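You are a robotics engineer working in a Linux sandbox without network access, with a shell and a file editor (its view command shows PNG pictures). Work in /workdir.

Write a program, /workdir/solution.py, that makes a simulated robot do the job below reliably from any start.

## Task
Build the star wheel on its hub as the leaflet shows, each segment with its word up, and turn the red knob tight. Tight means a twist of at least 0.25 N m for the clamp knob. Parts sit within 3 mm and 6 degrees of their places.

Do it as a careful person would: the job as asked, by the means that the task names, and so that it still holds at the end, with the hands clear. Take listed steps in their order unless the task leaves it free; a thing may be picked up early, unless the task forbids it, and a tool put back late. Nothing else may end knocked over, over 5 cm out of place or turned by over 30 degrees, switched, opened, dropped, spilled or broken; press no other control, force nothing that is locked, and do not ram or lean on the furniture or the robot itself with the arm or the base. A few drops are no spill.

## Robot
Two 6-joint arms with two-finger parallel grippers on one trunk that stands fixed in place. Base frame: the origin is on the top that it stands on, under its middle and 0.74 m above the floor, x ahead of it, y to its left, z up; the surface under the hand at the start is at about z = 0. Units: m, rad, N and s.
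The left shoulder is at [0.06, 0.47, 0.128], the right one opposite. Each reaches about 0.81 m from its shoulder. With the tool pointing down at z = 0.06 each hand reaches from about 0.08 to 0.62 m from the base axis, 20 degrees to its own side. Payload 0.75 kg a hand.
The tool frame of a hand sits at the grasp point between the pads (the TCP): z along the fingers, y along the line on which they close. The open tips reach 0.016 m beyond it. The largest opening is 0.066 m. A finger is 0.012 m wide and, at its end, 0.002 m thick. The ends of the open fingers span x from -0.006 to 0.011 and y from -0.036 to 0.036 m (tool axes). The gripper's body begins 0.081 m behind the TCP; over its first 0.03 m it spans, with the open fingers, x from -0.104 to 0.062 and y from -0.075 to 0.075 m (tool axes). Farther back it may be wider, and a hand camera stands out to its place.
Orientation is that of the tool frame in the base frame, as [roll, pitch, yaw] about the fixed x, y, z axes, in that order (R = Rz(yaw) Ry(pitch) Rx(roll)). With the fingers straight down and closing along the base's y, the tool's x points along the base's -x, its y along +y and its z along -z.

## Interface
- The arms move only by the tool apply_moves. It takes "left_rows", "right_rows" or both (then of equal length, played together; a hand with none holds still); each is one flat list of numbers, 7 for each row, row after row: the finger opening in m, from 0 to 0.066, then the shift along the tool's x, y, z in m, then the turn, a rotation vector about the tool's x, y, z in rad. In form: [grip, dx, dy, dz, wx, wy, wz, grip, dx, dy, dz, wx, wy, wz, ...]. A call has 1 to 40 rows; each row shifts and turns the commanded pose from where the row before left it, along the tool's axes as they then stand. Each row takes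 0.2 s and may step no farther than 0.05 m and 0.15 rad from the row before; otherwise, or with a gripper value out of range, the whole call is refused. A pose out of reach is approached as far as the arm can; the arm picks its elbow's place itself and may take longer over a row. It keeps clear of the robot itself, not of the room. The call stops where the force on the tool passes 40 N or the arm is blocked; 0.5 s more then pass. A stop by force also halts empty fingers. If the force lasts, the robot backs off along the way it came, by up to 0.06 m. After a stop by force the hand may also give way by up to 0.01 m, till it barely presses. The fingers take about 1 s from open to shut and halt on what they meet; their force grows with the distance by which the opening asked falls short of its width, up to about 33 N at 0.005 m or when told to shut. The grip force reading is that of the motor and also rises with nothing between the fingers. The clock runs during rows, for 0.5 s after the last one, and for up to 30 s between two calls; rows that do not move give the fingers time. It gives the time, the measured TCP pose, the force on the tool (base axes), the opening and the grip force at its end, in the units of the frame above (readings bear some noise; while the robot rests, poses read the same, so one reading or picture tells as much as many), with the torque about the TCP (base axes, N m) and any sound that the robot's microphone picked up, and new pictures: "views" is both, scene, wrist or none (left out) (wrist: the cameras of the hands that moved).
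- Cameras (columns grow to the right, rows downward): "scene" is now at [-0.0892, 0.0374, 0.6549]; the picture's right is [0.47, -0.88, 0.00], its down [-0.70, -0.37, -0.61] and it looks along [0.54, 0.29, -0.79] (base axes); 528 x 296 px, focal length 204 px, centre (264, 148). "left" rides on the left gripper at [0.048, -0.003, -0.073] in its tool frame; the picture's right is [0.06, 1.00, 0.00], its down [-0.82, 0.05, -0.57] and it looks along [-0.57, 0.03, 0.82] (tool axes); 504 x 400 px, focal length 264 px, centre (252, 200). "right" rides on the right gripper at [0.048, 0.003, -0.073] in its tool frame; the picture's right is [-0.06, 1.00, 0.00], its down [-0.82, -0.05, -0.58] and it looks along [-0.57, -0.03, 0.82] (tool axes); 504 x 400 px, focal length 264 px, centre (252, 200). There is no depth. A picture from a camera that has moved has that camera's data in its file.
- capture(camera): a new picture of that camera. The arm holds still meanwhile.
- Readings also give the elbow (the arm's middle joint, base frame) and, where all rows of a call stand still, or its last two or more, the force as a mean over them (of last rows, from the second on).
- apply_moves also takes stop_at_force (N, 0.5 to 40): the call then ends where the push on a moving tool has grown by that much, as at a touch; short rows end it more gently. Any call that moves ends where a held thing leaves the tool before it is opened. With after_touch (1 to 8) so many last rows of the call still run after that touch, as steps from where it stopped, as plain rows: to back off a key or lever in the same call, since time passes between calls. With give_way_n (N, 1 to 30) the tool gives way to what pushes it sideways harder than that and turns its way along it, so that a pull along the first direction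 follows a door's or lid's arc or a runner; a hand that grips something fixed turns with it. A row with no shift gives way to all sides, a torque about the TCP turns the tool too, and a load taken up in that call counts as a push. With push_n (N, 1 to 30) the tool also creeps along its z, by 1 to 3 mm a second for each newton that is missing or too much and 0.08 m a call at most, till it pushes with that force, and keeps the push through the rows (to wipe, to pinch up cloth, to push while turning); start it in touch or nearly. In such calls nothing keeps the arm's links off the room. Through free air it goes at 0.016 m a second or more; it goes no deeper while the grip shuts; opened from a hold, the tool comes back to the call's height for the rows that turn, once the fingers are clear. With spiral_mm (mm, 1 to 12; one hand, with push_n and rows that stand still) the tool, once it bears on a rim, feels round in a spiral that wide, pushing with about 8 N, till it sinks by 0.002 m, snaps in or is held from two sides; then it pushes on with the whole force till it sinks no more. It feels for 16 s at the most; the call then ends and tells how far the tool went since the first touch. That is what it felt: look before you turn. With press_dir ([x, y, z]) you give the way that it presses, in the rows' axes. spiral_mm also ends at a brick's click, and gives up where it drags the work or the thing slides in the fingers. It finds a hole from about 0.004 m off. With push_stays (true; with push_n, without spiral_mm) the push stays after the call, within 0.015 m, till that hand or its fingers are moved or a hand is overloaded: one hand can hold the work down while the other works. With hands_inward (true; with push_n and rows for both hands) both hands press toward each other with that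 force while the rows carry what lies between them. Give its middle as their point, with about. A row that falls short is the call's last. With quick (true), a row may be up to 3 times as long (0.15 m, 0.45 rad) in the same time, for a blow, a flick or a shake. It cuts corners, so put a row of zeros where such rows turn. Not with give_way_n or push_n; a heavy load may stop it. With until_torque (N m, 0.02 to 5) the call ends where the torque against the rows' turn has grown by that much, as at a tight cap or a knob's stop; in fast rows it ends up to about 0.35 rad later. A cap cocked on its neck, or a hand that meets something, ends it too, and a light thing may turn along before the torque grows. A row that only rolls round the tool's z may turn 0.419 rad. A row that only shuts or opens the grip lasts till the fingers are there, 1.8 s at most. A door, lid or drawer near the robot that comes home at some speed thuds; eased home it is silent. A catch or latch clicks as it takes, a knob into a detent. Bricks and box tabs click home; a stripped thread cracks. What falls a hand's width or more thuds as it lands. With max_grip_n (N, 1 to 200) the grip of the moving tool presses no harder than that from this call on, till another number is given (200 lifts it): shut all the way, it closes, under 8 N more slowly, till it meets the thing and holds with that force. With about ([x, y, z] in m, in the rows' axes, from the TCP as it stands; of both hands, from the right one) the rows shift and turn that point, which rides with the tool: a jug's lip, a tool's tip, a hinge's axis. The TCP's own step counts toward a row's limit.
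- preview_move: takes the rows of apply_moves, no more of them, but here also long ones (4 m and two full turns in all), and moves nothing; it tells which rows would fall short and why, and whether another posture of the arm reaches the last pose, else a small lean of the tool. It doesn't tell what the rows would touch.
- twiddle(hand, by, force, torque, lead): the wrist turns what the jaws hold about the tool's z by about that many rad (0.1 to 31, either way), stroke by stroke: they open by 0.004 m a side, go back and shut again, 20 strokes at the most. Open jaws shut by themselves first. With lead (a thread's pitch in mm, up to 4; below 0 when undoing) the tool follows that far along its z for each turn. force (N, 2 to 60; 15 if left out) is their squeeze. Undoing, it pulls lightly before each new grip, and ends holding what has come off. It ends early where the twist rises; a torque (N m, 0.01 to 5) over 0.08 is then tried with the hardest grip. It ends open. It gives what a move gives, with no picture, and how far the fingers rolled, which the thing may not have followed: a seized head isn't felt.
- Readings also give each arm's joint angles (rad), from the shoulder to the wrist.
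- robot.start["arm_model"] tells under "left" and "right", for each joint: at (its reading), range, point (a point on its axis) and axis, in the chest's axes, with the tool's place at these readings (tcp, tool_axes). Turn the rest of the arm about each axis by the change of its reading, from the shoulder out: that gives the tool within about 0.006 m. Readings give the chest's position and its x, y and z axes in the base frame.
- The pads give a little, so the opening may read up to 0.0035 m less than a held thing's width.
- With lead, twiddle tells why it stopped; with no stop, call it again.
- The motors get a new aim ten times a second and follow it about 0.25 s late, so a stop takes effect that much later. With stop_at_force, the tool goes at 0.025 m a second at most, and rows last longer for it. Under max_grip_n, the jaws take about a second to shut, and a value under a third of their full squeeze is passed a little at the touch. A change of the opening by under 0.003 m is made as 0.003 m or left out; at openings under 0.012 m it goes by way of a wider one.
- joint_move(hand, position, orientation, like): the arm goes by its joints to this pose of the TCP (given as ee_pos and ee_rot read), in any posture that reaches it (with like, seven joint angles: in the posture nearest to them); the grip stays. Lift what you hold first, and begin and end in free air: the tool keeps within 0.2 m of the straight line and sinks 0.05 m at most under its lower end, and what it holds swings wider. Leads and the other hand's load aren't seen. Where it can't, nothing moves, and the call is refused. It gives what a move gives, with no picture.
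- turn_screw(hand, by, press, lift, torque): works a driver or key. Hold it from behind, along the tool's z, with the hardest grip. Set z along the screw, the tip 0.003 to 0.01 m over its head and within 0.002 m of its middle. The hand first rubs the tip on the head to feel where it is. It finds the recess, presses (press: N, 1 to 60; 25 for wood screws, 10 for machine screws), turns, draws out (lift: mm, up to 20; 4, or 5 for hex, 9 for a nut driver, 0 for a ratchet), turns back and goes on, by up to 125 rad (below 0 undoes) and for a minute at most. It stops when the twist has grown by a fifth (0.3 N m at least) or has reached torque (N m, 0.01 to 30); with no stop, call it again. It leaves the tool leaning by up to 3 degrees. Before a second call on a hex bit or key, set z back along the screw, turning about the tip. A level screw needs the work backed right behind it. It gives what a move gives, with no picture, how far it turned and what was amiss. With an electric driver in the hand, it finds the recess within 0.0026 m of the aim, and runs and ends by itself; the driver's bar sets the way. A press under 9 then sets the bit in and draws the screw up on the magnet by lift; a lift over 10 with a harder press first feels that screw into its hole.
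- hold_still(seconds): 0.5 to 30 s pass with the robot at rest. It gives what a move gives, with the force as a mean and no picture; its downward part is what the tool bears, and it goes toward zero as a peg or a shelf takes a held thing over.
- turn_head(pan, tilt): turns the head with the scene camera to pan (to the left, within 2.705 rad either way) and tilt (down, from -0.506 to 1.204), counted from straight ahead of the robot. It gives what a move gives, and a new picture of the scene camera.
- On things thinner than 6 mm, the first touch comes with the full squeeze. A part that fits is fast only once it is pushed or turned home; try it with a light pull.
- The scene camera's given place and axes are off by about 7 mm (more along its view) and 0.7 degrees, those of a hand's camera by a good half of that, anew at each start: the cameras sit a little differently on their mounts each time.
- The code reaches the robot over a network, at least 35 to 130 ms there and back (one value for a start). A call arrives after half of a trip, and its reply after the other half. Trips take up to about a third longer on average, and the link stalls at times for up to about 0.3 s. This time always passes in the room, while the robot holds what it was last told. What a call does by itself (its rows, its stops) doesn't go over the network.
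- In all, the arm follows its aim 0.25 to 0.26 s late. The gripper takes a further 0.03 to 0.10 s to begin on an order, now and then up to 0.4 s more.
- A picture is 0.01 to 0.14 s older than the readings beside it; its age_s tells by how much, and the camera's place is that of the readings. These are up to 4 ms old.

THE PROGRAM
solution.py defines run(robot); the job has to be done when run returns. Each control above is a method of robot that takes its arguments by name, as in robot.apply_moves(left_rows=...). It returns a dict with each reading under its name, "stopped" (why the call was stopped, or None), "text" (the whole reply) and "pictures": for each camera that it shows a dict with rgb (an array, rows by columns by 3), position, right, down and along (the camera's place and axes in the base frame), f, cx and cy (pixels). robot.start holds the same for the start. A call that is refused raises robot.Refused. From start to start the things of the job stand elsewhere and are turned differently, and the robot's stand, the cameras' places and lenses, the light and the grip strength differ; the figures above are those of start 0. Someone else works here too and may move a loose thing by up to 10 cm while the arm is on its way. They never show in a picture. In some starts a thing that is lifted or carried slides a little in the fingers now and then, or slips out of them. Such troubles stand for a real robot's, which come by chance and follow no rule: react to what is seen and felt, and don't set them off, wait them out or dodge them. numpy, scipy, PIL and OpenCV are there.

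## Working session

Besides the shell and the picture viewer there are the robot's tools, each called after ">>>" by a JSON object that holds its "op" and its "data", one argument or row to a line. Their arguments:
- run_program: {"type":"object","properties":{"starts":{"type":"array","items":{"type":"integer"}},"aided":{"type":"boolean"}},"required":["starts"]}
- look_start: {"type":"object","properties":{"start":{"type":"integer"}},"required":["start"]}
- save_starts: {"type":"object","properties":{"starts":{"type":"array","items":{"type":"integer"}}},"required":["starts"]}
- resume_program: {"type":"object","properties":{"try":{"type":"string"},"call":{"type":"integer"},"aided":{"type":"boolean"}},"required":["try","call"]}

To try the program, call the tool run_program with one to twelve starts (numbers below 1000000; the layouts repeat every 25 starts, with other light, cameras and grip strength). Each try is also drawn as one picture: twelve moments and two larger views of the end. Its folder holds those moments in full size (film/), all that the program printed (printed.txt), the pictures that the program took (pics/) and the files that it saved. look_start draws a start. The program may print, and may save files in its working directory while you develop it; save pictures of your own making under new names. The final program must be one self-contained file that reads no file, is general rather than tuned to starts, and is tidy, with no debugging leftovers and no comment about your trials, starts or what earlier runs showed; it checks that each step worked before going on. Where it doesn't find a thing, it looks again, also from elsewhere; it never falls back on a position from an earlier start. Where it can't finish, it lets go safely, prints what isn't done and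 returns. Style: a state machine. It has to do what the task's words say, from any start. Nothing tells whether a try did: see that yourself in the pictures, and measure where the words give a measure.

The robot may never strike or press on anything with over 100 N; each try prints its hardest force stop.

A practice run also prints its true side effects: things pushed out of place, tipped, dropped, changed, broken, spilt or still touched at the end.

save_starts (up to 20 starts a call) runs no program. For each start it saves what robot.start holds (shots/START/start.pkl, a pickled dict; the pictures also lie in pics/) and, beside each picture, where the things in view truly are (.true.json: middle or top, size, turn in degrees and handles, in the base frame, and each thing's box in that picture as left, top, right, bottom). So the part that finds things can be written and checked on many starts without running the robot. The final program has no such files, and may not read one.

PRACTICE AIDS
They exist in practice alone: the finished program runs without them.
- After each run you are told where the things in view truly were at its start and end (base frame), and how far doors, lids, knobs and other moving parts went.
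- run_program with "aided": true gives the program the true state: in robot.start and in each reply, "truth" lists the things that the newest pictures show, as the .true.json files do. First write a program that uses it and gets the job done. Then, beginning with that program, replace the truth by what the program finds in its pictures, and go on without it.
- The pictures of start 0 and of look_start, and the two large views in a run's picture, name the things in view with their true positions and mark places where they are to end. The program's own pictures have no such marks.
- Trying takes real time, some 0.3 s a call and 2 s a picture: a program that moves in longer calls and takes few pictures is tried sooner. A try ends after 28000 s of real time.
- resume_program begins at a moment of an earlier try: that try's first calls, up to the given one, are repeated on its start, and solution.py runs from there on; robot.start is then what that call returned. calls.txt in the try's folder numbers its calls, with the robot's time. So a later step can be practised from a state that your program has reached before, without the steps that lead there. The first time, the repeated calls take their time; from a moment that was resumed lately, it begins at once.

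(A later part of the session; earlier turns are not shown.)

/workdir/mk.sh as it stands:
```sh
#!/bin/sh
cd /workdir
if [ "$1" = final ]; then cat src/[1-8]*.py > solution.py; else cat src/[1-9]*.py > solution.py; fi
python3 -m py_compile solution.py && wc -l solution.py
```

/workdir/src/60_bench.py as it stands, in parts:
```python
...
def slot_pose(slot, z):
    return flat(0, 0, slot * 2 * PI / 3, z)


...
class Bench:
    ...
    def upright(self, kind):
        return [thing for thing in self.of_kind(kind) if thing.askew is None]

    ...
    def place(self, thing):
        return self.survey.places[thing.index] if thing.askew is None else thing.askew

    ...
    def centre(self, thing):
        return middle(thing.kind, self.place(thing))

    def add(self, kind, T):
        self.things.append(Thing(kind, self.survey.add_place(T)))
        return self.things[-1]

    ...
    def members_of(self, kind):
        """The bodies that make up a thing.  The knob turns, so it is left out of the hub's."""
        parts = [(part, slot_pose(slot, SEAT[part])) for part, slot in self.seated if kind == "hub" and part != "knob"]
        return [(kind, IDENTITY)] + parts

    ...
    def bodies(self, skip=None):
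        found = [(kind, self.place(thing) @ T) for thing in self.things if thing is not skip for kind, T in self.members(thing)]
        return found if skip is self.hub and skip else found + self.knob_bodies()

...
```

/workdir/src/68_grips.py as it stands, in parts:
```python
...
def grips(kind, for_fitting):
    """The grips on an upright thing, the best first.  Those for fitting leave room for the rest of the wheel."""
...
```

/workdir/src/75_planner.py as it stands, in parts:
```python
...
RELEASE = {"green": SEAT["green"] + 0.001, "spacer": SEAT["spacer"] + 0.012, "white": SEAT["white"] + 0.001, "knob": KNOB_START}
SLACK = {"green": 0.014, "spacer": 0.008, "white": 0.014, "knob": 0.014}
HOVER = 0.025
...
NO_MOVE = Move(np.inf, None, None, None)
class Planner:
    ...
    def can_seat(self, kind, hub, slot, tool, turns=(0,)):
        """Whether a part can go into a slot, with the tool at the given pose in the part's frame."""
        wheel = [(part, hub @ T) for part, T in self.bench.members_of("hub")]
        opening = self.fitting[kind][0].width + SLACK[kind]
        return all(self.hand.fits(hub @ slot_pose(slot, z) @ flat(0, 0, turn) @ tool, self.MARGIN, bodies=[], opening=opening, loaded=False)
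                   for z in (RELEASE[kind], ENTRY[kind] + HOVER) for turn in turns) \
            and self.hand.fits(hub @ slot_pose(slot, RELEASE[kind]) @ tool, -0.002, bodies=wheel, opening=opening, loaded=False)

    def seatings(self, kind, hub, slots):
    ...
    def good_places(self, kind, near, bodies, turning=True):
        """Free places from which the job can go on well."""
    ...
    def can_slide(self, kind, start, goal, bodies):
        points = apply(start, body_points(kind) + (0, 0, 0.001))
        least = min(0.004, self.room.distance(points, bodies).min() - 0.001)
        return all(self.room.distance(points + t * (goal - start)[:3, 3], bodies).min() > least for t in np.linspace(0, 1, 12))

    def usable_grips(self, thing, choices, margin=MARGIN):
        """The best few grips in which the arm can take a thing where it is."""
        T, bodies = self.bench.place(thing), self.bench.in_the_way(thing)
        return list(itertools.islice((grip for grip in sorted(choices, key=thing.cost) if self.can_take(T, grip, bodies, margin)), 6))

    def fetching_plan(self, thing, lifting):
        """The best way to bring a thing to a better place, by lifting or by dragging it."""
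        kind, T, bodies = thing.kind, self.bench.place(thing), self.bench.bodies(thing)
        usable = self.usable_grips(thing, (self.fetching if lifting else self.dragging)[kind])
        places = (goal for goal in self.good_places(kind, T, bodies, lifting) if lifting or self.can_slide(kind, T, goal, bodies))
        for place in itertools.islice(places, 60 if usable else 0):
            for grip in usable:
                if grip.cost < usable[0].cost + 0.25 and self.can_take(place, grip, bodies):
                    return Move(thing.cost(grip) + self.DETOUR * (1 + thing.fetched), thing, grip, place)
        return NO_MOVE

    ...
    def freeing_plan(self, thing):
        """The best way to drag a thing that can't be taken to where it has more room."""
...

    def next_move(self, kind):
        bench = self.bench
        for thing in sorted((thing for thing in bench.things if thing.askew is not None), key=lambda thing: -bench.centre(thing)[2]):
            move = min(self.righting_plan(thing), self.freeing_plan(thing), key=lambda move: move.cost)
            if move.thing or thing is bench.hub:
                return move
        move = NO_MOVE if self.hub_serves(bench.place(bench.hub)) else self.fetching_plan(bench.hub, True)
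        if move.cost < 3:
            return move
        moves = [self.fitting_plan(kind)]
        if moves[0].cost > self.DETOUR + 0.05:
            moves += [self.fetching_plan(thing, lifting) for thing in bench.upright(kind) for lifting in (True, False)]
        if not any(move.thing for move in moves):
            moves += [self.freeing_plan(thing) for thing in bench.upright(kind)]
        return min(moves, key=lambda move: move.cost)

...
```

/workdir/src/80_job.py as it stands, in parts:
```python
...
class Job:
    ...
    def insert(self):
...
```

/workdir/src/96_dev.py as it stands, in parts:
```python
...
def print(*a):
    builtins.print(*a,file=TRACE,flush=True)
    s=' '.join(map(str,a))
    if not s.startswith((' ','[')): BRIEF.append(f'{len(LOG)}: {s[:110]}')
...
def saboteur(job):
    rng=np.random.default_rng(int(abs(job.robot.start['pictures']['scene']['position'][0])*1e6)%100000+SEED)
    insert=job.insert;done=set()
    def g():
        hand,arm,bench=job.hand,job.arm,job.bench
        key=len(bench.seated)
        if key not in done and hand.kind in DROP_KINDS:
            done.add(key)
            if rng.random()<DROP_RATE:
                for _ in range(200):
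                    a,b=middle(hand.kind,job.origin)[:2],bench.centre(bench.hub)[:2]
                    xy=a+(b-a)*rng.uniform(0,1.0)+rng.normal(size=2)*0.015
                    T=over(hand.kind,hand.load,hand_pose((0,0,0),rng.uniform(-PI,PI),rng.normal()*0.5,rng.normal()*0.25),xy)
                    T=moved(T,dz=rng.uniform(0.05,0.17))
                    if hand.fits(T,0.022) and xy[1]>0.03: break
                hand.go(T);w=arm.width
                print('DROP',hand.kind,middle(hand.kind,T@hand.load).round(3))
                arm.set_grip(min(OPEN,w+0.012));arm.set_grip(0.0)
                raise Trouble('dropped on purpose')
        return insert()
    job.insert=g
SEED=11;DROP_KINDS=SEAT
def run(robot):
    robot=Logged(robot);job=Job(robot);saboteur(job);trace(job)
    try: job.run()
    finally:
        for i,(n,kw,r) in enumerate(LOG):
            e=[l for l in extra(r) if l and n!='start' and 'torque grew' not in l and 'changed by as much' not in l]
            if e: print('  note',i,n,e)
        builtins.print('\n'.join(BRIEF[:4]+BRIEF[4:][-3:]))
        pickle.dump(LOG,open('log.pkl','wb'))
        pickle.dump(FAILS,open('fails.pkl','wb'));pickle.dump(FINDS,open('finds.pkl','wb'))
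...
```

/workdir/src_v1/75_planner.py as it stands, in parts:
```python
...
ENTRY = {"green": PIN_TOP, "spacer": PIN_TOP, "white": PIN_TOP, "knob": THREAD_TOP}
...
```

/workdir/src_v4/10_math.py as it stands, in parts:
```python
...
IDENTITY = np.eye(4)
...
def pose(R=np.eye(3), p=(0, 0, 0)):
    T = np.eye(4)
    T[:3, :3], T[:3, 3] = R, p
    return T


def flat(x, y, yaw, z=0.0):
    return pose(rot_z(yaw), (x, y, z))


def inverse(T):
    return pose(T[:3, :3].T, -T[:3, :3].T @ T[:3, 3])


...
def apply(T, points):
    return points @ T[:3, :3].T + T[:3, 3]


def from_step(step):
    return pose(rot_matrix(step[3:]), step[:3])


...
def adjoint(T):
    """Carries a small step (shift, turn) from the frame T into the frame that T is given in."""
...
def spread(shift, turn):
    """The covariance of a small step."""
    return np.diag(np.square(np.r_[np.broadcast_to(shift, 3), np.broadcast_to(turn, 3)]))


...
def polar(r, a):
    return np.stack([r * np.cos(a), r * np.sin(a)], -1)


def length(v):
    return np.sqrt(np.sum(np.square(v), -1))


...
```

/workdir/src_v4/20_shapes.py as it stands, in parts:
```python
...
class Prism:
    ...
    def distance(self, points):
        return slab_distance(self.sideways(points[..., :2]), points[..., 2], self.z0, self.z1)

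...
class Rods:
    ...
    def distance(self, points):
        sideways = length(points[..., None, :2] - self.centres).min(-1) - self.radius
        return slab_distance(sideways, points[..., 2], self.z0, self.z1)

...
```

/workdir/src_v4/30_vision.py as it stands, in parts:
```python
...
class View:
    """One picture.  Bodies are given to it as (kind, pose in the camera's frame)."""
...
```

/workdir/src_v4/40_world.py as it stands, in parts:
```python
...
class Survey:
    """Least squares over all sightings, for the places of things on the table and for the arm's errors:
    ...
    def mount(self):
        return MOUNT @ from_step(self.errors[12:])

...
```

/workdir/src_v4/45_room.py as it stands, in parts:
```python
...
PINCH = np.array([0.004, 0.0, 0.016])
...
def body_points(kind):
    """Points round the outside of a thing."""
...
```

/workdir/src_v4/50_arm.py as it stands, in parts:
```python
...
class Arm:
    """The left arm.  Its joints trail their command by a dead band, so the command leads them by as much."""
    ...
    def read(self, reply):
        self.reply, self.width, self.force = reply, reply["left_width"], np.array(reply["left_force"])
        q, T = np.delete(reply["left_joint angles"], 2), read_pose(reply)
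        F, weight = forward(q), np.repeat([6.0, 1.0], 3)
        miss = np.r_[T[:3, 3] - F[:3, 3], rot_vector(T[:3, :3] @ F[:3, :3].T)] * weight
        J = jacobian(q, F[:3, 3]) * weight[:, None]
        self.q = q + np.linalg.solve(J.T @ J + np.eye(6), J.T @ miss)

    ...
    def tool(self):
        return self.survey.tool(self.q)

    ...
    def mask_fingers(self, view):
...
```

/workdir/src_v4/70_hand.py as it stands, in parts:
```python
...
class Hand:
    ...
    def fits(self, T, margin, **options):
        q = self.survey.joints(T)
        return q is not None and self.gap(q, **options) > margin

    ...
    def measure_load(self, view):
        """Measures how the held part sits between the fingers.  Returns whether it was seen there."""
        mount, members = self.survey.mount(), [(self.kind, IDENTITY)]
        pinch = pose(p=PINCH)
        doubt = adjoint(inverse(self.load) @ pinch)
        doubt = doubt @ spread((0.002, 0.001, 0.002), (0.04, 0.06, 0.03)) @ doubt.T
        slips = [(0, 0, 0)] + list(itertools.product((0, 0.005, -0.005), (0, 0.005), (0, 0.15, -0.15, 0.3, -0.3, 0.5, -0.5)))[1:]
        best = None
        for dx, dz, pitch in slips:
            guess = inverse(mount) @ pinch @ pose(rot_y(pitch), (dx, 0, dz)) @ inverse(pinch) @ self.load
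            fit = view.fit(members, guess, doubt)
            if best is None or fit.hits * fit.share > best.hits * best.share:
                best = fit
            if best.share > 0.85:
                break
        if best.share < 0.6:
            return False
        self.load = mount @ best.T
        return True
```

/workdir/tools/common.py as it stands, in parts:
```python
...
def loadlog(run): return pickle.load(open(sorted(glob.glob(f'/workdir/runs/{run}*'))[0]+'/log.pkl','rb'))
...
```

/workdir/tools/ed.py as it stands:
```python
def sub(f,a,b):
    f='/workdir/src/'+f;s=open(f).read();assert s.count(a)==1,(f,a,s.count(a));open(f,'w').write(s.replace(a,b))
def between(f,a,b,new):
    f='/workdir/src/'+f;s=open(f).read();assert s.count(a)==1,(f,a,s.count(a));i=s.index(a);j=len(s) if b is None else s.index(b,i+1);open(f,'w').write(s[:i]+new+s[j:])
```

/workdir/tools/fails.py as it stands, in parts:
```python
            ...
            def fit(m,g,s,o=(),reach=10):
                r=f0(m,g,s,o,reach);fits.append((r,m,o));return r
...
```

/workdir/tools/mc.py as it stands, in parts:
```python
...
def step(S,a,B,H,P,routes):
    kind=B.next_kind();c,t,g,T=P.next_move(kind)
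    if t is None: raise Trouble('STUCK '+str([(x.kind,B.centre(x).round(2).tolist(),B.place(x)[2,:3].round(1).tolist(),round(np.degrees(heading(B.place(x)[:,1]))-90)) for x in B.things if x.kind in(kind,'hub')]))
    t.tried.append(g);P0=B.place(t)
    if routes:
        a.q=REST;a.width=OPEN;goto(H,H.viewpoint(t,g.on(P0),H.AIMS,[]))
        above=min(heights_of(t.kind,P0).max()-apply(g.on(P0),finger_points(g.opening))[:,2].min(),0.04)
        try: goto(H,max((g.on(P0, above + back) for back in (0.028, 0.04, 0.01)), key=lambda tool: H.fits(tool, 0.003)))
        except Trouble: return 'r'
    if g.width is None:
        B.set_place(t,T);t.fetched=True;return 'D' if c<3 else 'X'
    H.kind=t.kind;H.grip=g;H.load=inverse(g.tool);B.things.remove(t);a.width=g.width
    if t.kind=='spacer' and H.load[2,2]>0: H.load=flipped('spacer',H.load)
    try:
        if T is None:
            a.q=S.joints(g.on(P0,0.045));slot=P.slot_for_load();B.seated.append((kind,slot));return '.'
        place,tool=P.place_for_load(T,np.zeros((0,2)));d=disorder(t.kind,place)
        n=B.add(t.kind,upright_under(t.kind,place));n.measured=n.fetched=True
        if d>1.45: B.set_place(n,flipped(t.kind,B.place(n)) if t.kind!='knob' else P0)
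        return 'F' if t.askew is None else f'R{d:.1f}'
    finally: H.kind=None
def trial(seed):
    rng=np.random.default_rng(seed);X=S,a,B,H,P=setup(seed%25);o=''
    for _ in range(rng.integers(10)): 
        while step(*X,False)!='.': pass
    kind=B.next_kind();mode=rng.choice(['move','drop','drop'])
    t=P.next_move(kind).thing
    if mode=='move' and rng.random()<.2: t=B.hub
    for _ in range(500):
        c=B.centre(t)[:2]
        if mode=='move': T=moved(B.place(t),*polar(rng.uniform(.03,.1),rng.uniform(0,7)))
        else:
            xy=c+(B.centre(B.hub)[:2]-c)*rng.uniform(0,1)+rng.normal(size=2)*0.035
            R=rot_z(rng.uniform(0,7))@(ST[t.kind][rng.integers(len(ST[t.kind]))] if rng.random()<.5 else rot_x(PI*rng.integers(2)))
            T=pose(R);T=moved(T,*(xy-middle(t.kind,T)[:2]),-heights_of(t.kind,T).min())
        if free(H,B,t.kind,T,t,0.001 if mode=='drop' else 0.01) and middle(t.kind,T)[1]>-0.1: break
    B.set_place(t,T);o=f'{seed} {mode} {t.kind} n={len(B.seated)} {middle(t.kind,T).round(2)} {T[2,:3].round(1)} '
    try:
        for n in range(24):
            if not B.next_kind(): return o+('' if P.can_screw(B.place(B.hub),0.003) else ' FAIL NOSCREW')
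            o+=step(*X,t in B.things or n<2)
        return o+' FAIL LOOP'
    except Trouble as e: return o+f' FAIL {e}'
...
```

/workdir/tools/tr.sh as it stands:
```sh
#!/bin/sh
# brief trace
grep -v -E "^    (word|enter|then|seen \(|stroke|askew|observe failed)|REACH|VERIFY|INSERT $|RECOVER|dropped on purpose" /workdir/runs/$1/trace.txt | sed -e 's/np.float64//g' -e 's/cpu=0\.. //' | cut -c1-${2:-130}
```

View /workdir/view/a.png

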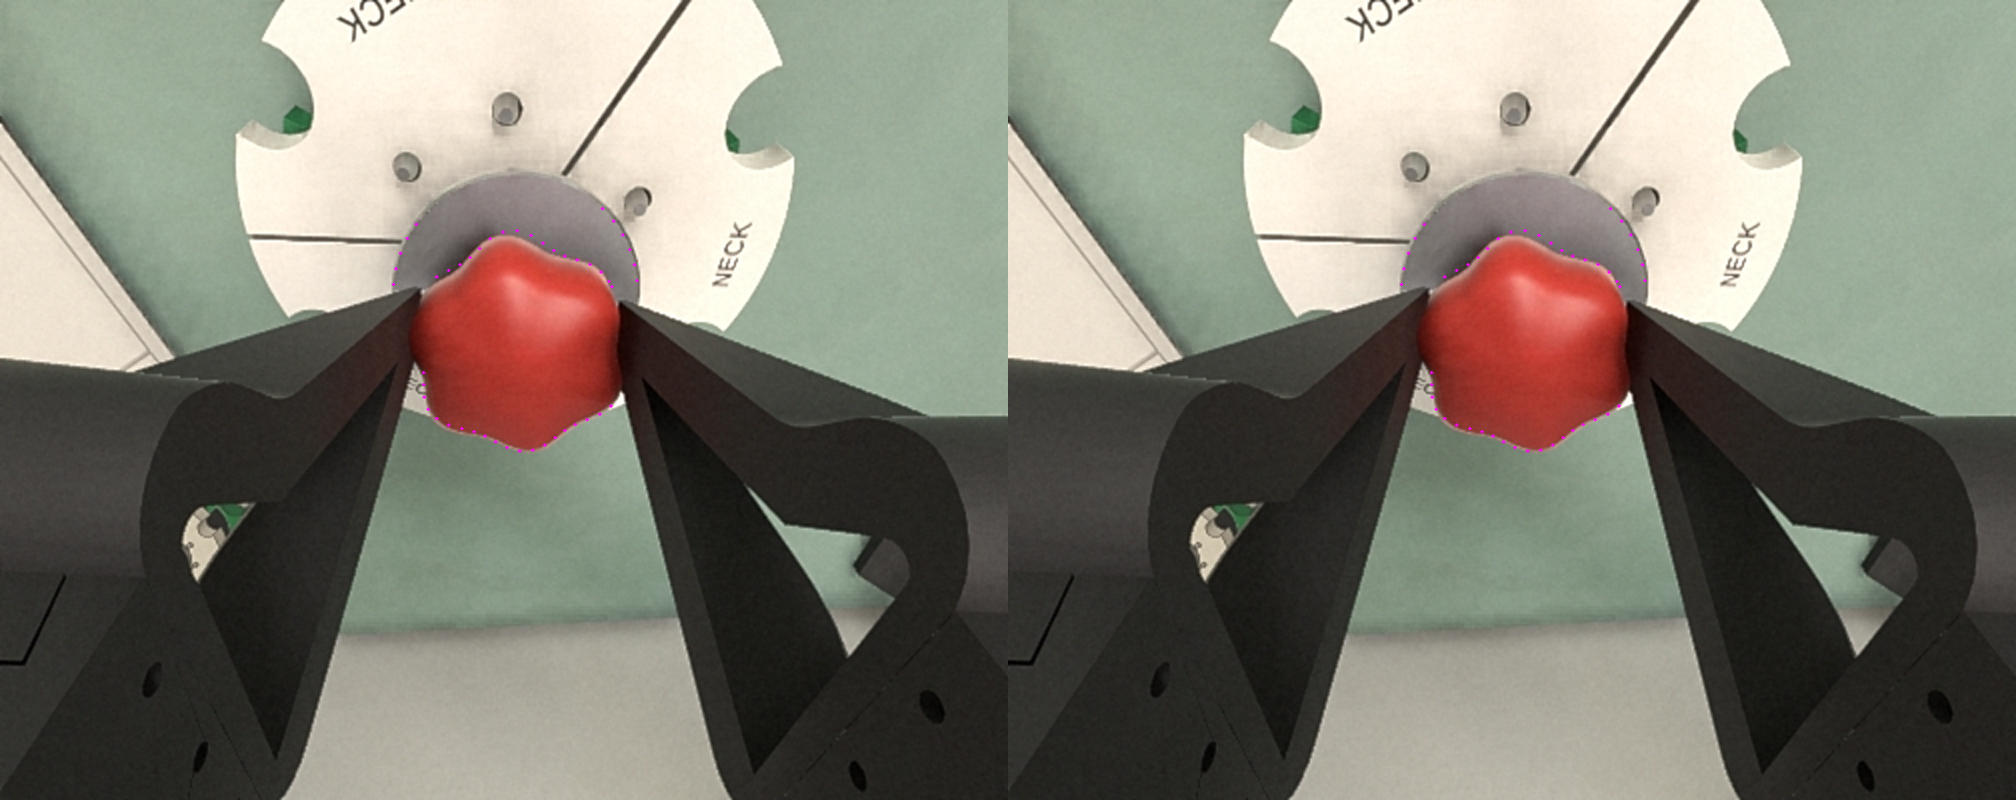

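```bash
cd /workdir; cat > tools/t48.py <<'EOF'
from fails import *
from types import SimpleNamespace as NS
for run,kind,i,c in (('030_start1019','green',154,.87),('030_start1019','green',159,.87),('030_start1012','knob',560,0)):
    L=loadlog(run);err,places,seated=pickle.load(open(f'runs/{run}/state.pkl','rb'));S=Survey();S.errors=err
    j=i
    while 'left_width' not in L[j][2]: j-=1
    v=View(L[i][2]['pictures']['left']);Arm.mask_fingers(NS(width=L[j][2]['left_width'],survey=S),v)
    pinch=pose(p=PINCH)
    g=[g for g in grips(kind,True) if abs(g.cost-c)<0.01 and (kind=='knob' or length(g.tool[2,:3]-(.1736,-.0983,-.9799))<.01)][0]
    load=inverse(g.tool);A=adjoint(inverse(load) @ pinch);doubt = A @ spread((0.002, 0.001, 0.002), (0.04, 0.06, 0.03)) @ A.T
    for wide,reach in((1,10),(1,16),(9,10),(9,16),(30,16)):
        rng=np.random.default_rng(0);res=[];t0=time.time()
        for _ in range(60):
            d=rng.normal(size=6)*(.003,0,.003,.1,.25,.08)
            f=v.fit([(kind,IDENTITY)],inverse(S.mount())@pinch@from_step(d)@inverse(pinch)@load,doubt*wide,reach=reach)
            f=v.fit([(kind,IDENTITY)],f.T,doubt);res.append(f.share)
        print(kind,i,wide,reach,(np.array(res)>.85).sum(),round(max(res),2),round(time.time()-t0,1))
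EOF
python3 tools/t48.py
```

```text
green 154 1 10 2 0.99 1.0
green 154 1 16 5 1.0 1.1
green 154 9 10 10 1.0 1.0
green 154 9 16 21 1.0 1.1
green 154 30 16 27 1.0 1.1
green 159 1 10 7 1.0 1.0
green 159 1 16 9 1.0 1.1
green 159 9 10 14 0.99 1.0
green 159 9 16 27 1.0 1.2
green 159 30 16 29 0.99 1.2
knob 560 1 10 2 0.96 1.0
knob 560 1 16 2 0.94 1.1
knob 560 9 10 12 1.0 1.0
knob 560 9 16 20 1.0 1.1
knob 560 30 16 38 1.0 1.1
```

```bash
cd /workdir; python3 - <<'EOF'
import sys; sys.path.insert(0,'tools')
from ed import *
s=open('src/70_hand.py').read()
a=s.index('        """Measures how the held part sits');b=s.index('        if best.share < 0.6:')
s=s[:a]+'''        """Measures how the held part sits between the fingers, in which it may have slid.  Returns whether it was seen."""
        mount, members, pinch = self.survey.mount(), [(self.kind, IDENTITY)], pose(p=PINCH)
        doubt = adjoint(inverse(self.load) @ pinch)
        doubt = doubt @ spread((0.002, 0.001, 0.002), (0.04, 0.06, 0.03)) @ doubt.T
        best = view.fit(members, inverse(mount) @ self.load, doubt)
        for slide in np.random.default_rng(0).normal(size=(40, 6)) * (0.003, 0, 0.003, 0.1, 0.25, 0.08):
            if best.share > 0.85:
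                break
            guess = inverse(mount) @ pinch @ from_step(slide) @ inverse(pinch) @ self.load
            fit = view.fit(members, view.fit(members, guess, 25 * doubt, reach=16).T, doubt)
            if fit.hits * fit.share > 1.2 * best.hits * best.share:
                best = fit
        if best.share < 0.85: print("    load", self.kind, best.hits, best.count)
'''+s[b:]
open('src/70_hand.py','w').write(s)
sub('75_planner.py','''        wheel = [(part, hub @ T) for part, T in self.bench.members_of("hub")]
        opening = self.fitting[kind][0].width + SLACK[kind]
        return all(self.hand.fits(hub @ slot_pose(slot, z) @ flat(0, 0, turn) @ tool, self.MARGIN, bodies=[], opening=opening, loaded=False)
                   for z in (RELEASE[kind], ENTRY[kind] + HOVER) for turn in turns) \\
            and self.hand.fits(hub @ slot_pose(slot, RELEASE[kind]) @ tool, -0.002, bodies=wheel, opening=opening, loaded=False)
''','''        wheel, loose = [(part, hub @ T) for part, T in self.bench.members_of("hub")], self.bench.bodies(self.bench.hub)
        seated, empty = hub @ slot_pose(slot, RELEASE[kind]), {"opening": self.fitting[kind][0].width + SLACK[kind], "loaded": False}
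        return all(self.hand.fits(hub @ slot_pose(slot, z) @ flat(0, 0, turn) @ tool, self.MARGIN, bodies=[], **empty)
                   for z in (RELEASE[kind], ENTRY[kind] + HOVER) for turn in turns) \\
            and self.hand.fits(seated @ tool, -0.002, bodies=wheel + loose, **empty) \\
            and self.room.distance(apply(seated, body_points(kind)), loose).min() > 0.002
''')
EOF
cat tools/t19.py; (timeout 570 python3 tools/t19.py 2>&1 | cut -c1-100 | tail -26)
```

```text
"kinematic dry run of the planner over the layouts"
from common import *
class R:
    def __init__(s,st): s.start=st
    def capture(s,camera): return s.start
P0=None
def setup(i):
    global P0
    s=pickle.load(open(f'shots/{i}/start.pkl','rb'));t=[x for x in json.load(open(f'shots/{i}/pics/000_scene.true.json'))['things'] if kind_of(x['name'])]
    S=Survey();a=Arm(R(s),S);B=Bench(S);room=Room();sc=Scene(a,B,room);v=sc.look();sc.find_furniture(v)
    for x in t: B.add(kind_of(x['name']),truepose(x)).measured=True
    sc.align(v);H=Hand(a,B,room)
    if P0 is None: P0=Planner(H)
    P0.hand,P0.bench,P0.room=H,B,room
    return S,a,B,H,P0
def dry(S,a,B,H,P):
    o='';n=0
    while B.next_kind() and n<20:
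        kind=B.next_kind();t0=time.time();n+=1
        c,t,g,T=P.next_move(kind)
        if t is None: o+=f' STUCK {kind} '+str([(B.centre(t).round(2),round(np.degrees(heading(B.place(t)[:,0])))) for t in B.of_kind(kind)]);break
        if T is None:
            H.kind=kind;H.load=inverse(g.tool);slot=P.slot_for_load();H.kind=None;B.things.remove(t);B.seated.append((kind,slot));o+=f' {kind[0]}{g.cost:.1f}'
        else:
            o+=f' [F {t.kind} {g.cost:.1f} d={length(middle(t.kind,T)-B.centre(t)):.2f}]';B.renew(t,T);t.fetched=True
        if time.time()-t0>2: o+=f'({time.time()-t0:.0f}s)'
    return o+('' if P.can_screw(B.place(B.hub),0.005) else ' NOSCREW')
if __name__=='__main__':
    for i in (map(int,sys.argv[1:]) if sys.argv[1:] else range(25)): print(i,dry(*setup(i)),flush=True)
0  g0.0 g0.0 [F green 0.3 d=0.03] g0.5 s0.0 s0.0 s0.0 w0.0 w0.3 w0.3 k0.0
1  g0.0 g0.0 [F green 0.5 d=0.06] g0.0 s0.0 s0.0 s0.3 w0.0 w0.0 [F white 0.5 d=0.15] w0.0 k0.0
2  g0.0 g0.0 g0.3 s0.0 s0.0 s0.2 w0.0 w0.0 w0.0 k0.3
3  g0.0 g0.0 g0.3 s0.0 s0.0 s0.0 w0.0 w0.0 [F white 0.5 d=0.17] w0.0 k0.0
4  [F hub 0.5 d=0.11] g0.0 g0.0 g0.3 s0.0 s0.0 s0.2 w0.0 w0.0 [F white 0.5 d=0.13] w0.6 k0.0
5  g0.0 g0.2 [F green 0.3 d=0.04] g0.0 s0.0 s0.0 s0.0 w0.0 w0.0 w0.6 k0.0
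6  g0.0 g0.0 g0.3 s0.0 s0.0 s0.0 w0.0 w0.0 w0.3 k0.0
7  g0.0 g0.3 [F green 0.3 d=0.03] g0.0 s0.0 s0.0 s0.0 w0.0 w0.0 w0.3 k0.0
8  g0.0 g0.0 g0.3 s0.0 s0.0 s0.0 w0.0 w0.0 w0.6 k0.2
9  g0.0 g0.0 g0.5 s0.0 s0.0 s0.3 w0.0 w0.0 [F white 0.3 d=0.16] w0.3 k0.0
10  g0.0 g0.2 [F green 0.3 d=0.04] g0.3 s0.0 s0.0 s0.3 w0.0 w0.0 [F white 0.3 d=0.11] w0.3 k0.0
11  g0.0 g0.0 g0.3 s0.0 s0.0 s0.0 w0.0 w0.0 w0.6 k0.0
12  g0.0 g0.0 g0.7 s0.0 s0.0 s0.0 w0.0 w0.0 [F white 0.6 d=0.18] w0.0 k0.0
13  g0.0 g0.0 g0.2 s0.0 s0.0 s0.7 w0.0 w0.0 w0.0 k0.0
14  g0.0 g0.0 g0.2 s0.0 s0.2 s0.2 w0.0 w0.2 [F white 0.6 d=0.18] w0.0 k0.0
15  g0.0 g0.0 g0.0 s0.0 s0.0 s0.2 w0.0 w0.0 w0.2 k0.0
16  g0.0 g0.0 g0.3 s0.0 s0.0 s0.2 w0.0 w0.0 w0.3 k0.0
17  g0.0 g0.0 g0.3 s0.0 s0.0 s0.0 w0.0 w0.0 [F white 0.5 d=0.17] w0.3 k0.0
18  g0.0 g0.0 g0.3 s0.0 s0.0 s0.3 w0.0 w0.0 w0.6 k0.0
19  g0.0 g0.0 g0.4 s0.0 s0.0 s0.0 w0.0 w0.0 w0.0 k0.0
20  g0.0 g0.3 [F green 0.3 d=0.04] g0.0 s0.0 s0.0 s0.0 w0.0 w0.0 [F white 0.3 d=0.10] w0.3 k0.0
21  g0.0 g0.0 g0.3 s0.0 s0.0 s0.0 w0.0 w0.0 [F white 0.6 d=0.22] w0.0 k0.0
22  g0.0 g0.2 g0.3 s0.0 s0.0 s0.0 w0.3 w0.6 [F white 0.3 d=0.11] w0.0 k0.0
23  g0.0 g0.0 g0.3 s0.0 s0.0 s0.2 w0.0 w0.0 w0.2 k0.0
24  g0.0 g0.0 [F green 0.0 d=0.00] g0.3 s0.0 s0.0 s0.0 w0.0 w0.0 [F white 0.6 d=0.20] w0.3 k0.0
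```

```bash
cd /workdir; python3 - <<'EOF'
s=open('tools/mc.py').read()
s=s.replace("range(rng.integers(10))","range(rng.integers(3 if HUB else 10))").replace("    if mode=='move' and rng.random()<.2: t=B.hub","    if HUB: mode='move'\n    if mode=='move' and rng.random()<.2+HUB: t=B.hub").replace("ST={k:","HUB=int(os.environ.get('HUB',0))\nST={k:")
s=s.replace("return 'F' if t.askew is None","return ('H' if t.kind=='hub' else 'F') if t.askew is None").replace("0.001 if mode=='drop' else 0.01","0.001 if mode=='drop' else 0.005")
open('tools/mc.py','w').write(s)
EOF
(HUB=1 timeout 560 python3 tools/mc.py 300 340 > /tmp/h1.txt 2>&1 & HUB=1 timeout 560 python3 tools/mc.py 340 380 > /tmp/h2.txt 2>&1; wait); cat /tmp/h1.txt /tmp/h2.txt | wc -l; cat /tmp/h1.txt /tmp/h2.txt | grep -c " H"; cat /tmp/h1.txt /tmp/h2.txt | grep -E "FAIL|r.*r|X|HH|H.*H" | grep -v "^$" | cut -c1-260
```

```text
80
15
305 move hub n=0 [0.26 0.21 0.03] [0. 0. 1.] ..F... FAIL STUCK [('hub', [0.26, 0.21, 0.03], [0.0, 0.0, 1.0], -188), ('spacer', [0.19, 0.26, 0.01], [0.0, 0.0, 1.0], 29)]
```

```bash
cd /workdir; python3 - <<'EOF'
import sys; sys.path.insert(0,'tools')
from ed import *
sub('75_planner.py','''    def fetching_plan(self, thing, lifting):
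        """The best way to bring a thing to a better place, by lifting or by dragging it."""
        kind, T, bodies = thing.kind, self.bench.place(thing), self.bench.bodies(thing)
        usable = self.usable_grips(thing, (self.fetching if lifting else self.dragging)[kind])
        places = (goal for goal in self.good_places(kind, T, bodies, lifting) if lifting or self.can_slide(kind, T, goal, bodies))
''','''    def fetching_plan(self, thing, lifting=True, shunned=()):
        """The best way to bring a thing to a better place, by lifting or by dragging it."""
        kind, T, bodies = thing.kind, self.bench.place(thing), self.bench.bodies(thing)
        usable = self.usable_grips(thing, (self.fetching if lifting else self.dragging)[kind])
        places = self.good_places(kind, T, bodies + list(shunned), lifting)
        places = (goal for goal in places if lifting or self.can_slide(kind, T, goal, bodies))
''')
sub('75_planner.py','''    def next_move(self, kind):
''','''    def clearing_plan(self, thing):
        """The best way to take the hub away from a thing that lies close to it."""
        hub, spot = self.bench.hub, self.bench.centre(thing)[:2]
        close = length(self.bench.centre(hub)[:2] - spot) < 0.12
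        return self.fetching_plan(hub, shunned=[("hub", flat(*spot, 0))]) if close else NO_MOVE

    def next_move(self, kind):
''')
sub('75_planner.py','self.fetching_plan(bench.hub, True)','self.fetching_plan(bench.hub)')
sub('75_planner.py','''        if not any(move.thing for move in moves):
            moves += [self.freeing_plan(thing) for thing in bench.upright(kind)]
''','''        for plan in (self.clearing_plan, self.freeing_plan):
            if not any(move.thing for move in moves):
                moves += [plan(thing) for thing in bench.upright(kind)]
''')
EOF
HUB=1 timeout 560 python3 tools/mc.py 305,305 | head -1;  (timeout 500 python3 tools/mc.py 400 470 > /tmp/h1.txt 2>&1 & timeout 500 python3 tools/mc.py 470 540 > /tmp/h2.txt 2>&1; wait); cat /tmp/h1.txt /tmp/h2.txt | wc -l; cat /tmp/h1.txt /tmp/h2.txt | grep -E "FAIL|\] \S*(r|X|H)" | cut -c1-200
```

```text
305 move hub n=0 [0.26 0.21 0.03] [0. 0. 1.] ..F...H.....
107
514 drop white n=8 [ 0.51 -0.03  0.01] [ 0.  0. -1.] XR2.4R1.9R1.2..
534 drop white n=7 [0.31 0.09 0.01] [ 0.  0. -1.] XR1.7R1.2.F..Traceback (most recent call last):
  File "/workdir/tools/mc.py", line 67, in <module>
    for s in ([int(x) for x in sys.argv[1].split(',')] if len(sys.argv)==2 else range(int(sys.argv[1]),int(sys.argv[2]))): print(trial(s),flush=True)
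                                                                                                                           ~~~~~^^^^^^^^^^^^^^^^^^^^^
BrokenPipeError: [Errno 32] Broken pipe
Exception ignored on flushing sys.stdout:
BrokenPipeError: [Errno 32] Broken pipe
```

```bash
cd /workdir; python3 - <<'EOF'
s=open('src/96_dev.py').read()
s=s.replace("    job.insert=g\n","""    job.insert=g
    next_move=job.planner.next_move;shifted=set()
    def h(kind):
        key=len(job.bench.seated)
        if key in HUB_AT and key not in shifted:
            shifted.add(key);xy=job.bench.centre(job.bench.hub)[:2]+polar(0.09,rng.uniform(0,7))
            m=job.planner.fetching_plan(job.bench.hub,shunned=[('hub',flat(*xy,0))]);print('HUB MOVE',key,m.cost,m.thing and m.place[:2,3])
            if m.thing: return m
        return next_move(kind)
    job.planner.next_move=h
""").replace("SEED=11;","HUB_AT=(2,5,8);SEED=11;")
open('src/96_dev.py','w').write(s)
EOF
./mk.sh; grep -n HUB_AT src/96_dev.py
```

```text
2444 solution.py
72:        if key in HUB_AT and key not in shifted:
78:HUB_AT=(2,5,8);SEED=11;DROP_KINDS=SEAT
```

>>> {"op": "run_program", "data": {
  "starts": [1111,1118],
  "aided": true
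}}

```text
start 1111: the program ran to its end; ended at 749 s after 581 calls; force stops 0; side effects: none; picture: runs/031_start1111/film.png
truly, at the start (base frame, m): star wheel hub middle [0.354, 0.191, 0.046], turned -14.0 degrees; green star segment middle [0.223, 0.47, 0.007], turned 82.0 degrees; spacer block middle [0.174, 0.268, 0.014], turned -145.0 degrees; white star segment middle [0.24, -0.02, 0.006], turned -171.0 degrees; green star segment middle [0.371, 0.395, 0.007], turned -87.0 degrees; spacer block middle [0.169, 0.109, 0.014], turned -101.0 degrees; white star segment middle [0.368, 0.0, 0.006], turned -83.0 degrees; green star segment middle [0.475, 0.44, 0.007], turned -91.0 degrees; spacer block middle [0.479, 0.327, 0.014], turned 169.0 degrees; white star segment middle [0.466, -0.024, 0.006], turned -92.0 degrees; clamp knob middle [0.478, 0.234, 0.018], turned 71.0 degrees; solenoid coil middle [0.396, -0.268, 0.015], turned -90.0 degrees; valve island leaflet middle [0.666, -0.452, 0.133], turned -90.0 degrees; blue valve middle [0.292, -0.268, 0.013], turned -90.0 degrees; fittings block middle [0.432, -0.698, 0.01], turned -90.0 degrees; pressure gauge middle [0.46, -0.733, 0.039], turned -90.0 degrees
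truly, at the end (base frame, m): star wheel hub middle [0.309, 0.201, 0.046], turned -11.0 degrees; white star segment middle [0.279, 0.228, 0.07], turned -132.0 degrees; green star segment middle [0.301, 0.161, 0.029], turned -11.0 degrees; white star segment middle [0.301, 0.161, 0.07], turned -11.0 degrees; green star segment middle [0.279, 0.228, 0.029], turned -131.0 degrees; white star segment middle [0.348, 0.214, 0.07], turned 109.0 degrees; clamp knob middle [0.309, 0.201, 0.094], turned 62.0 degrees; solenoid coil middle [0.396, -0.268, 0.015], turned -90.0 degrees; valve island leaflet middle [0.666, -0.452, 0.133], turned -90.0 degrees; blue valve middle [0.292, -0.268, 0.013], turned -90.0 degrees; fittings block middle [0.432, -0.698, 0.01], turned -90.0 degrees; solenoid coil middle [0.396, -0.208, 0.015], turned -90.0 degrees; red valve middle [0.292, -0.208, 0.013], turned -90.0 degrees; solenoid coil middle [0.396, -0.148, 0.015], turned -90.0 degrees; green valve middle [0.292, -0.148, 0.013], turned -90.0 degrees
104: HUB MOVE 2 0.6 [0.3292 0.2316]
242: HUB MOVE 5 2.0 [0.287  0.2469]
366: HUB MOVE 8 2.4000000000000004 [0.3009 0.2006]
582: The star wheel is built and its knob is tight.

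start 1118: the program ran to its end; ended at 864 s after 679 calls; force stops 0; side effects: none; picture: runs/031_start1118/film.png
truly, at the start (base frame, m): star wheel hub middle [0.395, 0.175, 0.046], turned -30.0 degrees; green star segment middle [0.225, 0.466, 0.007], turned -68.0 degrees; spacer block middle [0.353, 0.307, 0.014], turned -46.0 degrees; white star segment middle [0.199, 0.041, 0.006], turned -1.0 degrees; green star segment middle [0.353, 0.434, 0.007], turned -97.0 degrees; spacer block middle [0.176, 0.34, 0.014], turned -77.0 degrees; white star segment middle [0.33, -0.019, 0.006], turned -84.0 degrees; green star segment middle [0.456, 0.445, 0.007], turned -87.0 degrees; spacer block middle [0.432, 0.296, 0.014], turned -72.0 degrees; white star segment middle [0.48, -0.023, 0.006], turned -96.0 degrees; clamp knob middle [0.23, 0.141, 0.018], turned 21.0 degrees; solenoid coil middle [0.396, -0.268, 0.015], turned -90.0 degrees; valve island leaflet middle [0.666, -0.452, 0.133], turned -90.0 degrees; blue valve middle [0.292, -0.268, 0.013], turned -90.0 degrees; fittings block middle [0.432, -0.698, 0.01], turned -90.0 degrees; pressure gauge middle [0.46, -0.733, 0.039], turned -90.0 degrees
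truly, at the end (base frame, m): star wheel hub middle [0.398, 0.153, 0.046], turned -63.0 degrees; white star segment middle [0.362, 0.134, 0.07], turned -62.0 degrees; green star segment middle [0.361, 0.134, 0.029], turned -64.0 degrees; white star segment middle [0.4, 0.193, 0.07], turned 177.0 degrees; white star segment middle [0.432, 0.13, 0.07], turned 58.0 degrees; clamp knob middle [0.398, 0.153, 0.094], turned 9.0 degrees; solenoid coil middle [0.396, -0.268, 0.015], turned -90.0 degrees; valve island leaflet middle [0.666, -0.452, 0.133], turned -90.0 degrees; blue valve middle [0.292, -0.268, 0.013], turned -90.0 degrees; fittings block middle [0.432, -0.698, 0.01], turned -90.0 degrees; pressure gauge middle [0.46, -0.733, 0.039], turned -90.0 degrees; solenoid coil middle [0.396, -0.208, 0.015], turned -90.0 degrees; red valve middle [0.292, -0.208, 0.013], turned -90.0 degrees; solenoid coil middle [0.396, -0.148, 0.015], turned -90.0 degrees; green valve middle [0.292, -0.148, 0.013], turned -90.0 degrees
103: HUB MOVE 2 0.6 [0.4596 0.1772]
241: HUB MOVE 5 2.0 [0.4465 0.2228]
373: HUB MOVE 8 2.0 [0.416  0.1479]
418: INSERT: no free way to a place
680: The star wheel is built and its knob is tight.
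```

```bash
cd /workdir && ls && cat src/96_dev.py && wc -l src/*.py && tools/tr.sh 031_start1118 | tail -70
```

```text
__pycache__
exp
mk.sh
pics
runs
shots
solution.py
src
src_v0
src_v1
src_v2
src_v3
src_v4
start0
tools
view
def latest_truth():
    for n,kw,r in LOG[::-1]:
        if r.get('truth'): return [(kind_of(t['name']),t['centre'],t['yaw'],t['tilt']) for t in r['truth'] if kind_of(t['name'])]
    return []
import builtins, copy
TRACE=open('trace.txt','w');BRIEF=[];FAILS=[];FINDS=[]
def print(*a):
    builtins.print(*a,file=TRACE,flush=True)
    s=' '.join(map(str,a))
    if not s.startswith((' ','[')): BRIEF.append(f'{len(LOG)}: {s[:110]}')
def trace(job):
    for st in State:
        name=st.name.lower()
        if hasattr(job,name):
            def g(f=getattr(job,name),st=st):
                t0=time.process_time();n0=len(LOG)
                try:
                    r=f();return r
                except Exception as e:
                    if not isinstance(e,Trouble):
                        import traceback;print('BUG',traceback.format_exc()[-600:])
                    raise
                finally:
                    if st is not State.CHOOSE or time.process_time()-t0>1.5:
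                        x=''
                        if st.name in ('GRASP','DRAG'): x=f'{job.move.thing.kind} askew {None if job.move.thing.askew is None else job.move.thing.askew[2].round(3)} cost {job.move.cost:.2f} fetch {job.move.place is not None} w {job.arm.width} slide {None if job.hand.kind is None else (to_step(job.hand.grip.tool@job.hand.load)*1000).round(0)}'
                        if st in (State.INSPECT,State.SEARCH): x=' '.join((t.kind[0].upper() if t.measured else t.kind[0])+'*'*(t.askew is not None) for t in job.bench.things)
                        if st is State.CALIBRATE: x=f'{(np.sqrt(np.diag(job.survey.covariance)[12:15])*1000).round(1)} {(job.survey.errors*1000).round(0)} doubt {job.room.doubt}'
                        print(f"[{n0}] t={job.arm.reply['clock']:.0f} cpu={time.process_time()-t0:.1f} {st.name} {x}")
            setattr(job,name,g)
    observe=job.bench.observe
    def watched(view,thing,*a,**k):
        S,B=job.survey,job.bench
        snap=(len(LOG)-1,S.errors.copy(),list(S.places),list(S.sightings),S.covariance.copy(),[dict(vars(t),tried=[]) for t in B.things],list(B.seated),B.things.index(thing),view.joints,view.free,a,k)
        r=observe(view,thing,*a,**k)
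        if r is False: FAILS.append(snap);print('    observe failed',len(FAILS)-1,len(LOG)-1,thing.kind,snap[5][snap[7]]['measured'])
        return r
    job.bench.observe=watched
    locate=Finder.locate
    def spy(self,xy):
        T=locate(self,xy);FINDS.append((self.kind,[(v.picture_index,v.camera,v.free) for v in self.views],self.bodies,xy,T));return T
    Finder.locate=spy
    look=job.arm.look
    def look2():
        v=look();v.picture_index=len(LOG)-1;return v
    job.arm.look=look2
DROP_RATE=0.0
def saboteur(job):
    rng=np.random.default_rng(int(abs(job.robot.start['pictures']['scene']['position'][0])*1e6)%100000+SEED)
    insert=job.insert;done=set()
    def g():
        hand,arm,bench=job.hand,job.arm,job.bench
        key=len(bench.seated)
        if key not in done and hand.kind in DROP_KINDS:
            done.add(key)
            if rng.random()<DROP_RATE:
                for _ in range(200):
                    a,b=middle(hand.kind,job.origin)[:2],bench.centre(bench.hub)[:2]
                    xy=a+(b-a)*rng.uniform(0,1.0)+rng.normal(size=2)*0.015
                    T=over(hand.kind,hand.load,hand_pose((0,0,0),rng.uniform(-PI,PI),rng.normal()*0.5,rng.normal()*0.25),xy)
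                    T=moved(T,dz=rng.uniform(0.05,0.17))
                    if hand.fits(T,0.022) and xy[1]>0.03: break
                hand.go(T);w=arm.width
                print('DROP',hand.kind,middle(hand.kind,T@hand.load).round(3))
                arm.set_grip(min(OPEN,w+0.012));arm.set_grip(0.0)
                raise Trouble('dropped on purpose')
        return insert()
    job.insert=g
    next_move=job.planner.next_move;shifted=set()
    def h(kind):
        key=len(job.bench.seated)
        if key in HUB_AT and key not in shifted:
            shifted.add(key);xy=job.bench.centre(job.bench.hub)[:2]+polar(0.09,rng.uniform(0,7))
            m=job.planner.fetching_plan(job.bench.hub,shunned=[('hub',flat(*xy,0))]);print('HUB MOVE',key,m.cost,m.thing and m.place[:2,3])
            if m.thing: return m
        return next_move(kind)
    job.planner.next_move=h
HUB_AT=(2,5,8);SEED=11;DROP_KINDS=SEAT
def run(robot):
    robot=Logged(robot);job=Job(robot);saboteur(job);trace(job)
    try: job.run()
    finally:
        for i,(n,kw,r) in enumerate(LOG):
            e=[l for l in extra(r) if l and n!='start' and 'torque grew' not in l and 'changed by as much' not in l]
            if e: print('  note',i,n,e)
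        builtins.print('\n'.join(BRIEF[:4]+BRIEF[4:][-3:]))
        pickle.dump(LOG,open('log.pkl','wb'))
        pickle.dump(FAILS,open('fails.pkl','wb'));pickle.dump(FINDS,open('finds.pkl','wb'))
        pickle.dump((job.survey.errors,job.survey.places,job.bench.seated),open('state.pkl','wb'))
   155 src/10_math.py
   178 src/20_shapes.py
   149 src/30_vision.py
    87 src/35_spots.py
   142 src/37_askew.py
    89 src/40_world.py
    88 src/45_room.py
   147 src/50_arm.py
   195 src/60_bench.py
    75 src/65_scene.py
   126 src/68_grips.py
   166 src/70_hand.py
   199 src/75_planner.py
   124 src/78_fitting.py
   417 src/80_job.py
    18 src/95_debug.py
    89 src/96_dev.py
  2444 total
[1] t=4 PREPARE 
[5] t=5 SEARCH k s s s g w g w g h w
[7] t=8 INSPECT k s s s G w G w G h w
[9] t=16 INSPECT k S s s G w G w G h w
[13] t=20 INSPECT k S S S G w G w G h w
[15] t=23 INSPECT k S S S G w G w G H w
[17] t=29 INSPECT K S S S G W G w G H w
[19] t=32 INSPECT K S S S G W G W G H w
[21] t=36 INSPECT K S S S G W G W G H W
[23] t=51 CALIBRATE [0.4 0.4 0.5] [  0.  -9.   2.  -6. -25. -13.   0.  13.   2.  16.  20.  -0.  -1.  -1.  -1.  -5.  -1.   1.] doub
[38] t=62 GRASP green askew None cost 0.00 fetch False w 0.0348 slide [-2. -0.  1.  0.  8.  1.]
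[78] t=102 GRASP green askew None cost 0.00 fetch False w 0.035 slide [-2. -0.  1.  2.  3.  1.]
HUB MOVE 2 0.6 [0.4596 0.1772]
[110] t=140 GRASP hub askew None cost 0.60 fetch True w 0.0156 slide [0. 0. 0. 0. 0. 0.]
[116] t=148 PARK 
[130] t=158 GRASP green askew None cost 0.35 fetch False w 0.0372 slide [-1.  0.  1. -0.  1. -2.]
    load green 45 54
[167] t=205 GRASP spacer askew None cost 0.00 fetch False w 0.0266 slide [  0.   2.   3.   6.   6. -13.]
[208] t=244 GRASP spacer askew None cost 0.00 fetch False w 0.0264 slide [  0.   1.   0.   3.   1. -29.]
HUB MOVE 5 2.0 [0.4465 0.2228]
[248] t=286 GRASP hub askew None cost 2.00 fetch True w 0.0091 slide [0. 0. 0. 0. 0. 0.]
[252] t=298 cpu=4.7 PARK 
[266] t=310 GRASP spacer askew None cost 0.17 fetch False w 0.0268 slide [  0.   3.   1.  17.   8. -79.]
[300] t=351 GRASP white askew None cost 0.00 fetch False w 0.0509 slide [-1.  0. -1. -3.  6. -4.]
[340] t=389 GRASP white askew None cost 0.00 fetch False w 0.0515 slide [-1.  0.  0.  2.  1. -5.]
HUB MOVE 8 2.0 [0.416  0.1479]
[380] t=427 GRASP hub askew None cost 2.00 fetch True w 0.0091 slide [0. 0. 0. 0. 0. 0.]
[384] t=434 PARK 
    drag [ 3.6 -4.4  5.9]
[397] t=449 DRAG white askew None cost 1.10 fetch True w 0.0203 slide None
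[402] t=452 INSPECT K W H
[411] t=468 GRASP white askew None cost 0.00 fetch False w 0.0513 slide [-1.  0.  2.  2. 10. -1.]
INSERT: no free way to a place
[423] t=504 cpu=1.5 PARK 
[439] t=518 GRASP white askew None cost 0.30 fetch False w 0.0522 slide [ 0.  0.  1.  4. -4. -5.]
[481] t=567 GRASP knob askew None cost 0.00 fetch False w 0.0401 slide [-1. -0. -1. -8. 10.  2.]
    knob True ((0.08122644631045384), (0.0))
[512] t=828 cpu=2.0 SCREW 
    twists [0.36 0.33 0.46]
[648] t=856 TIGHTEN 
    knob True ((0.07476236913512248), (0.3333333333333333))
The star wheel is built and its knob is tight.
[677] t=864 cpu=1.2 FINISH 
```

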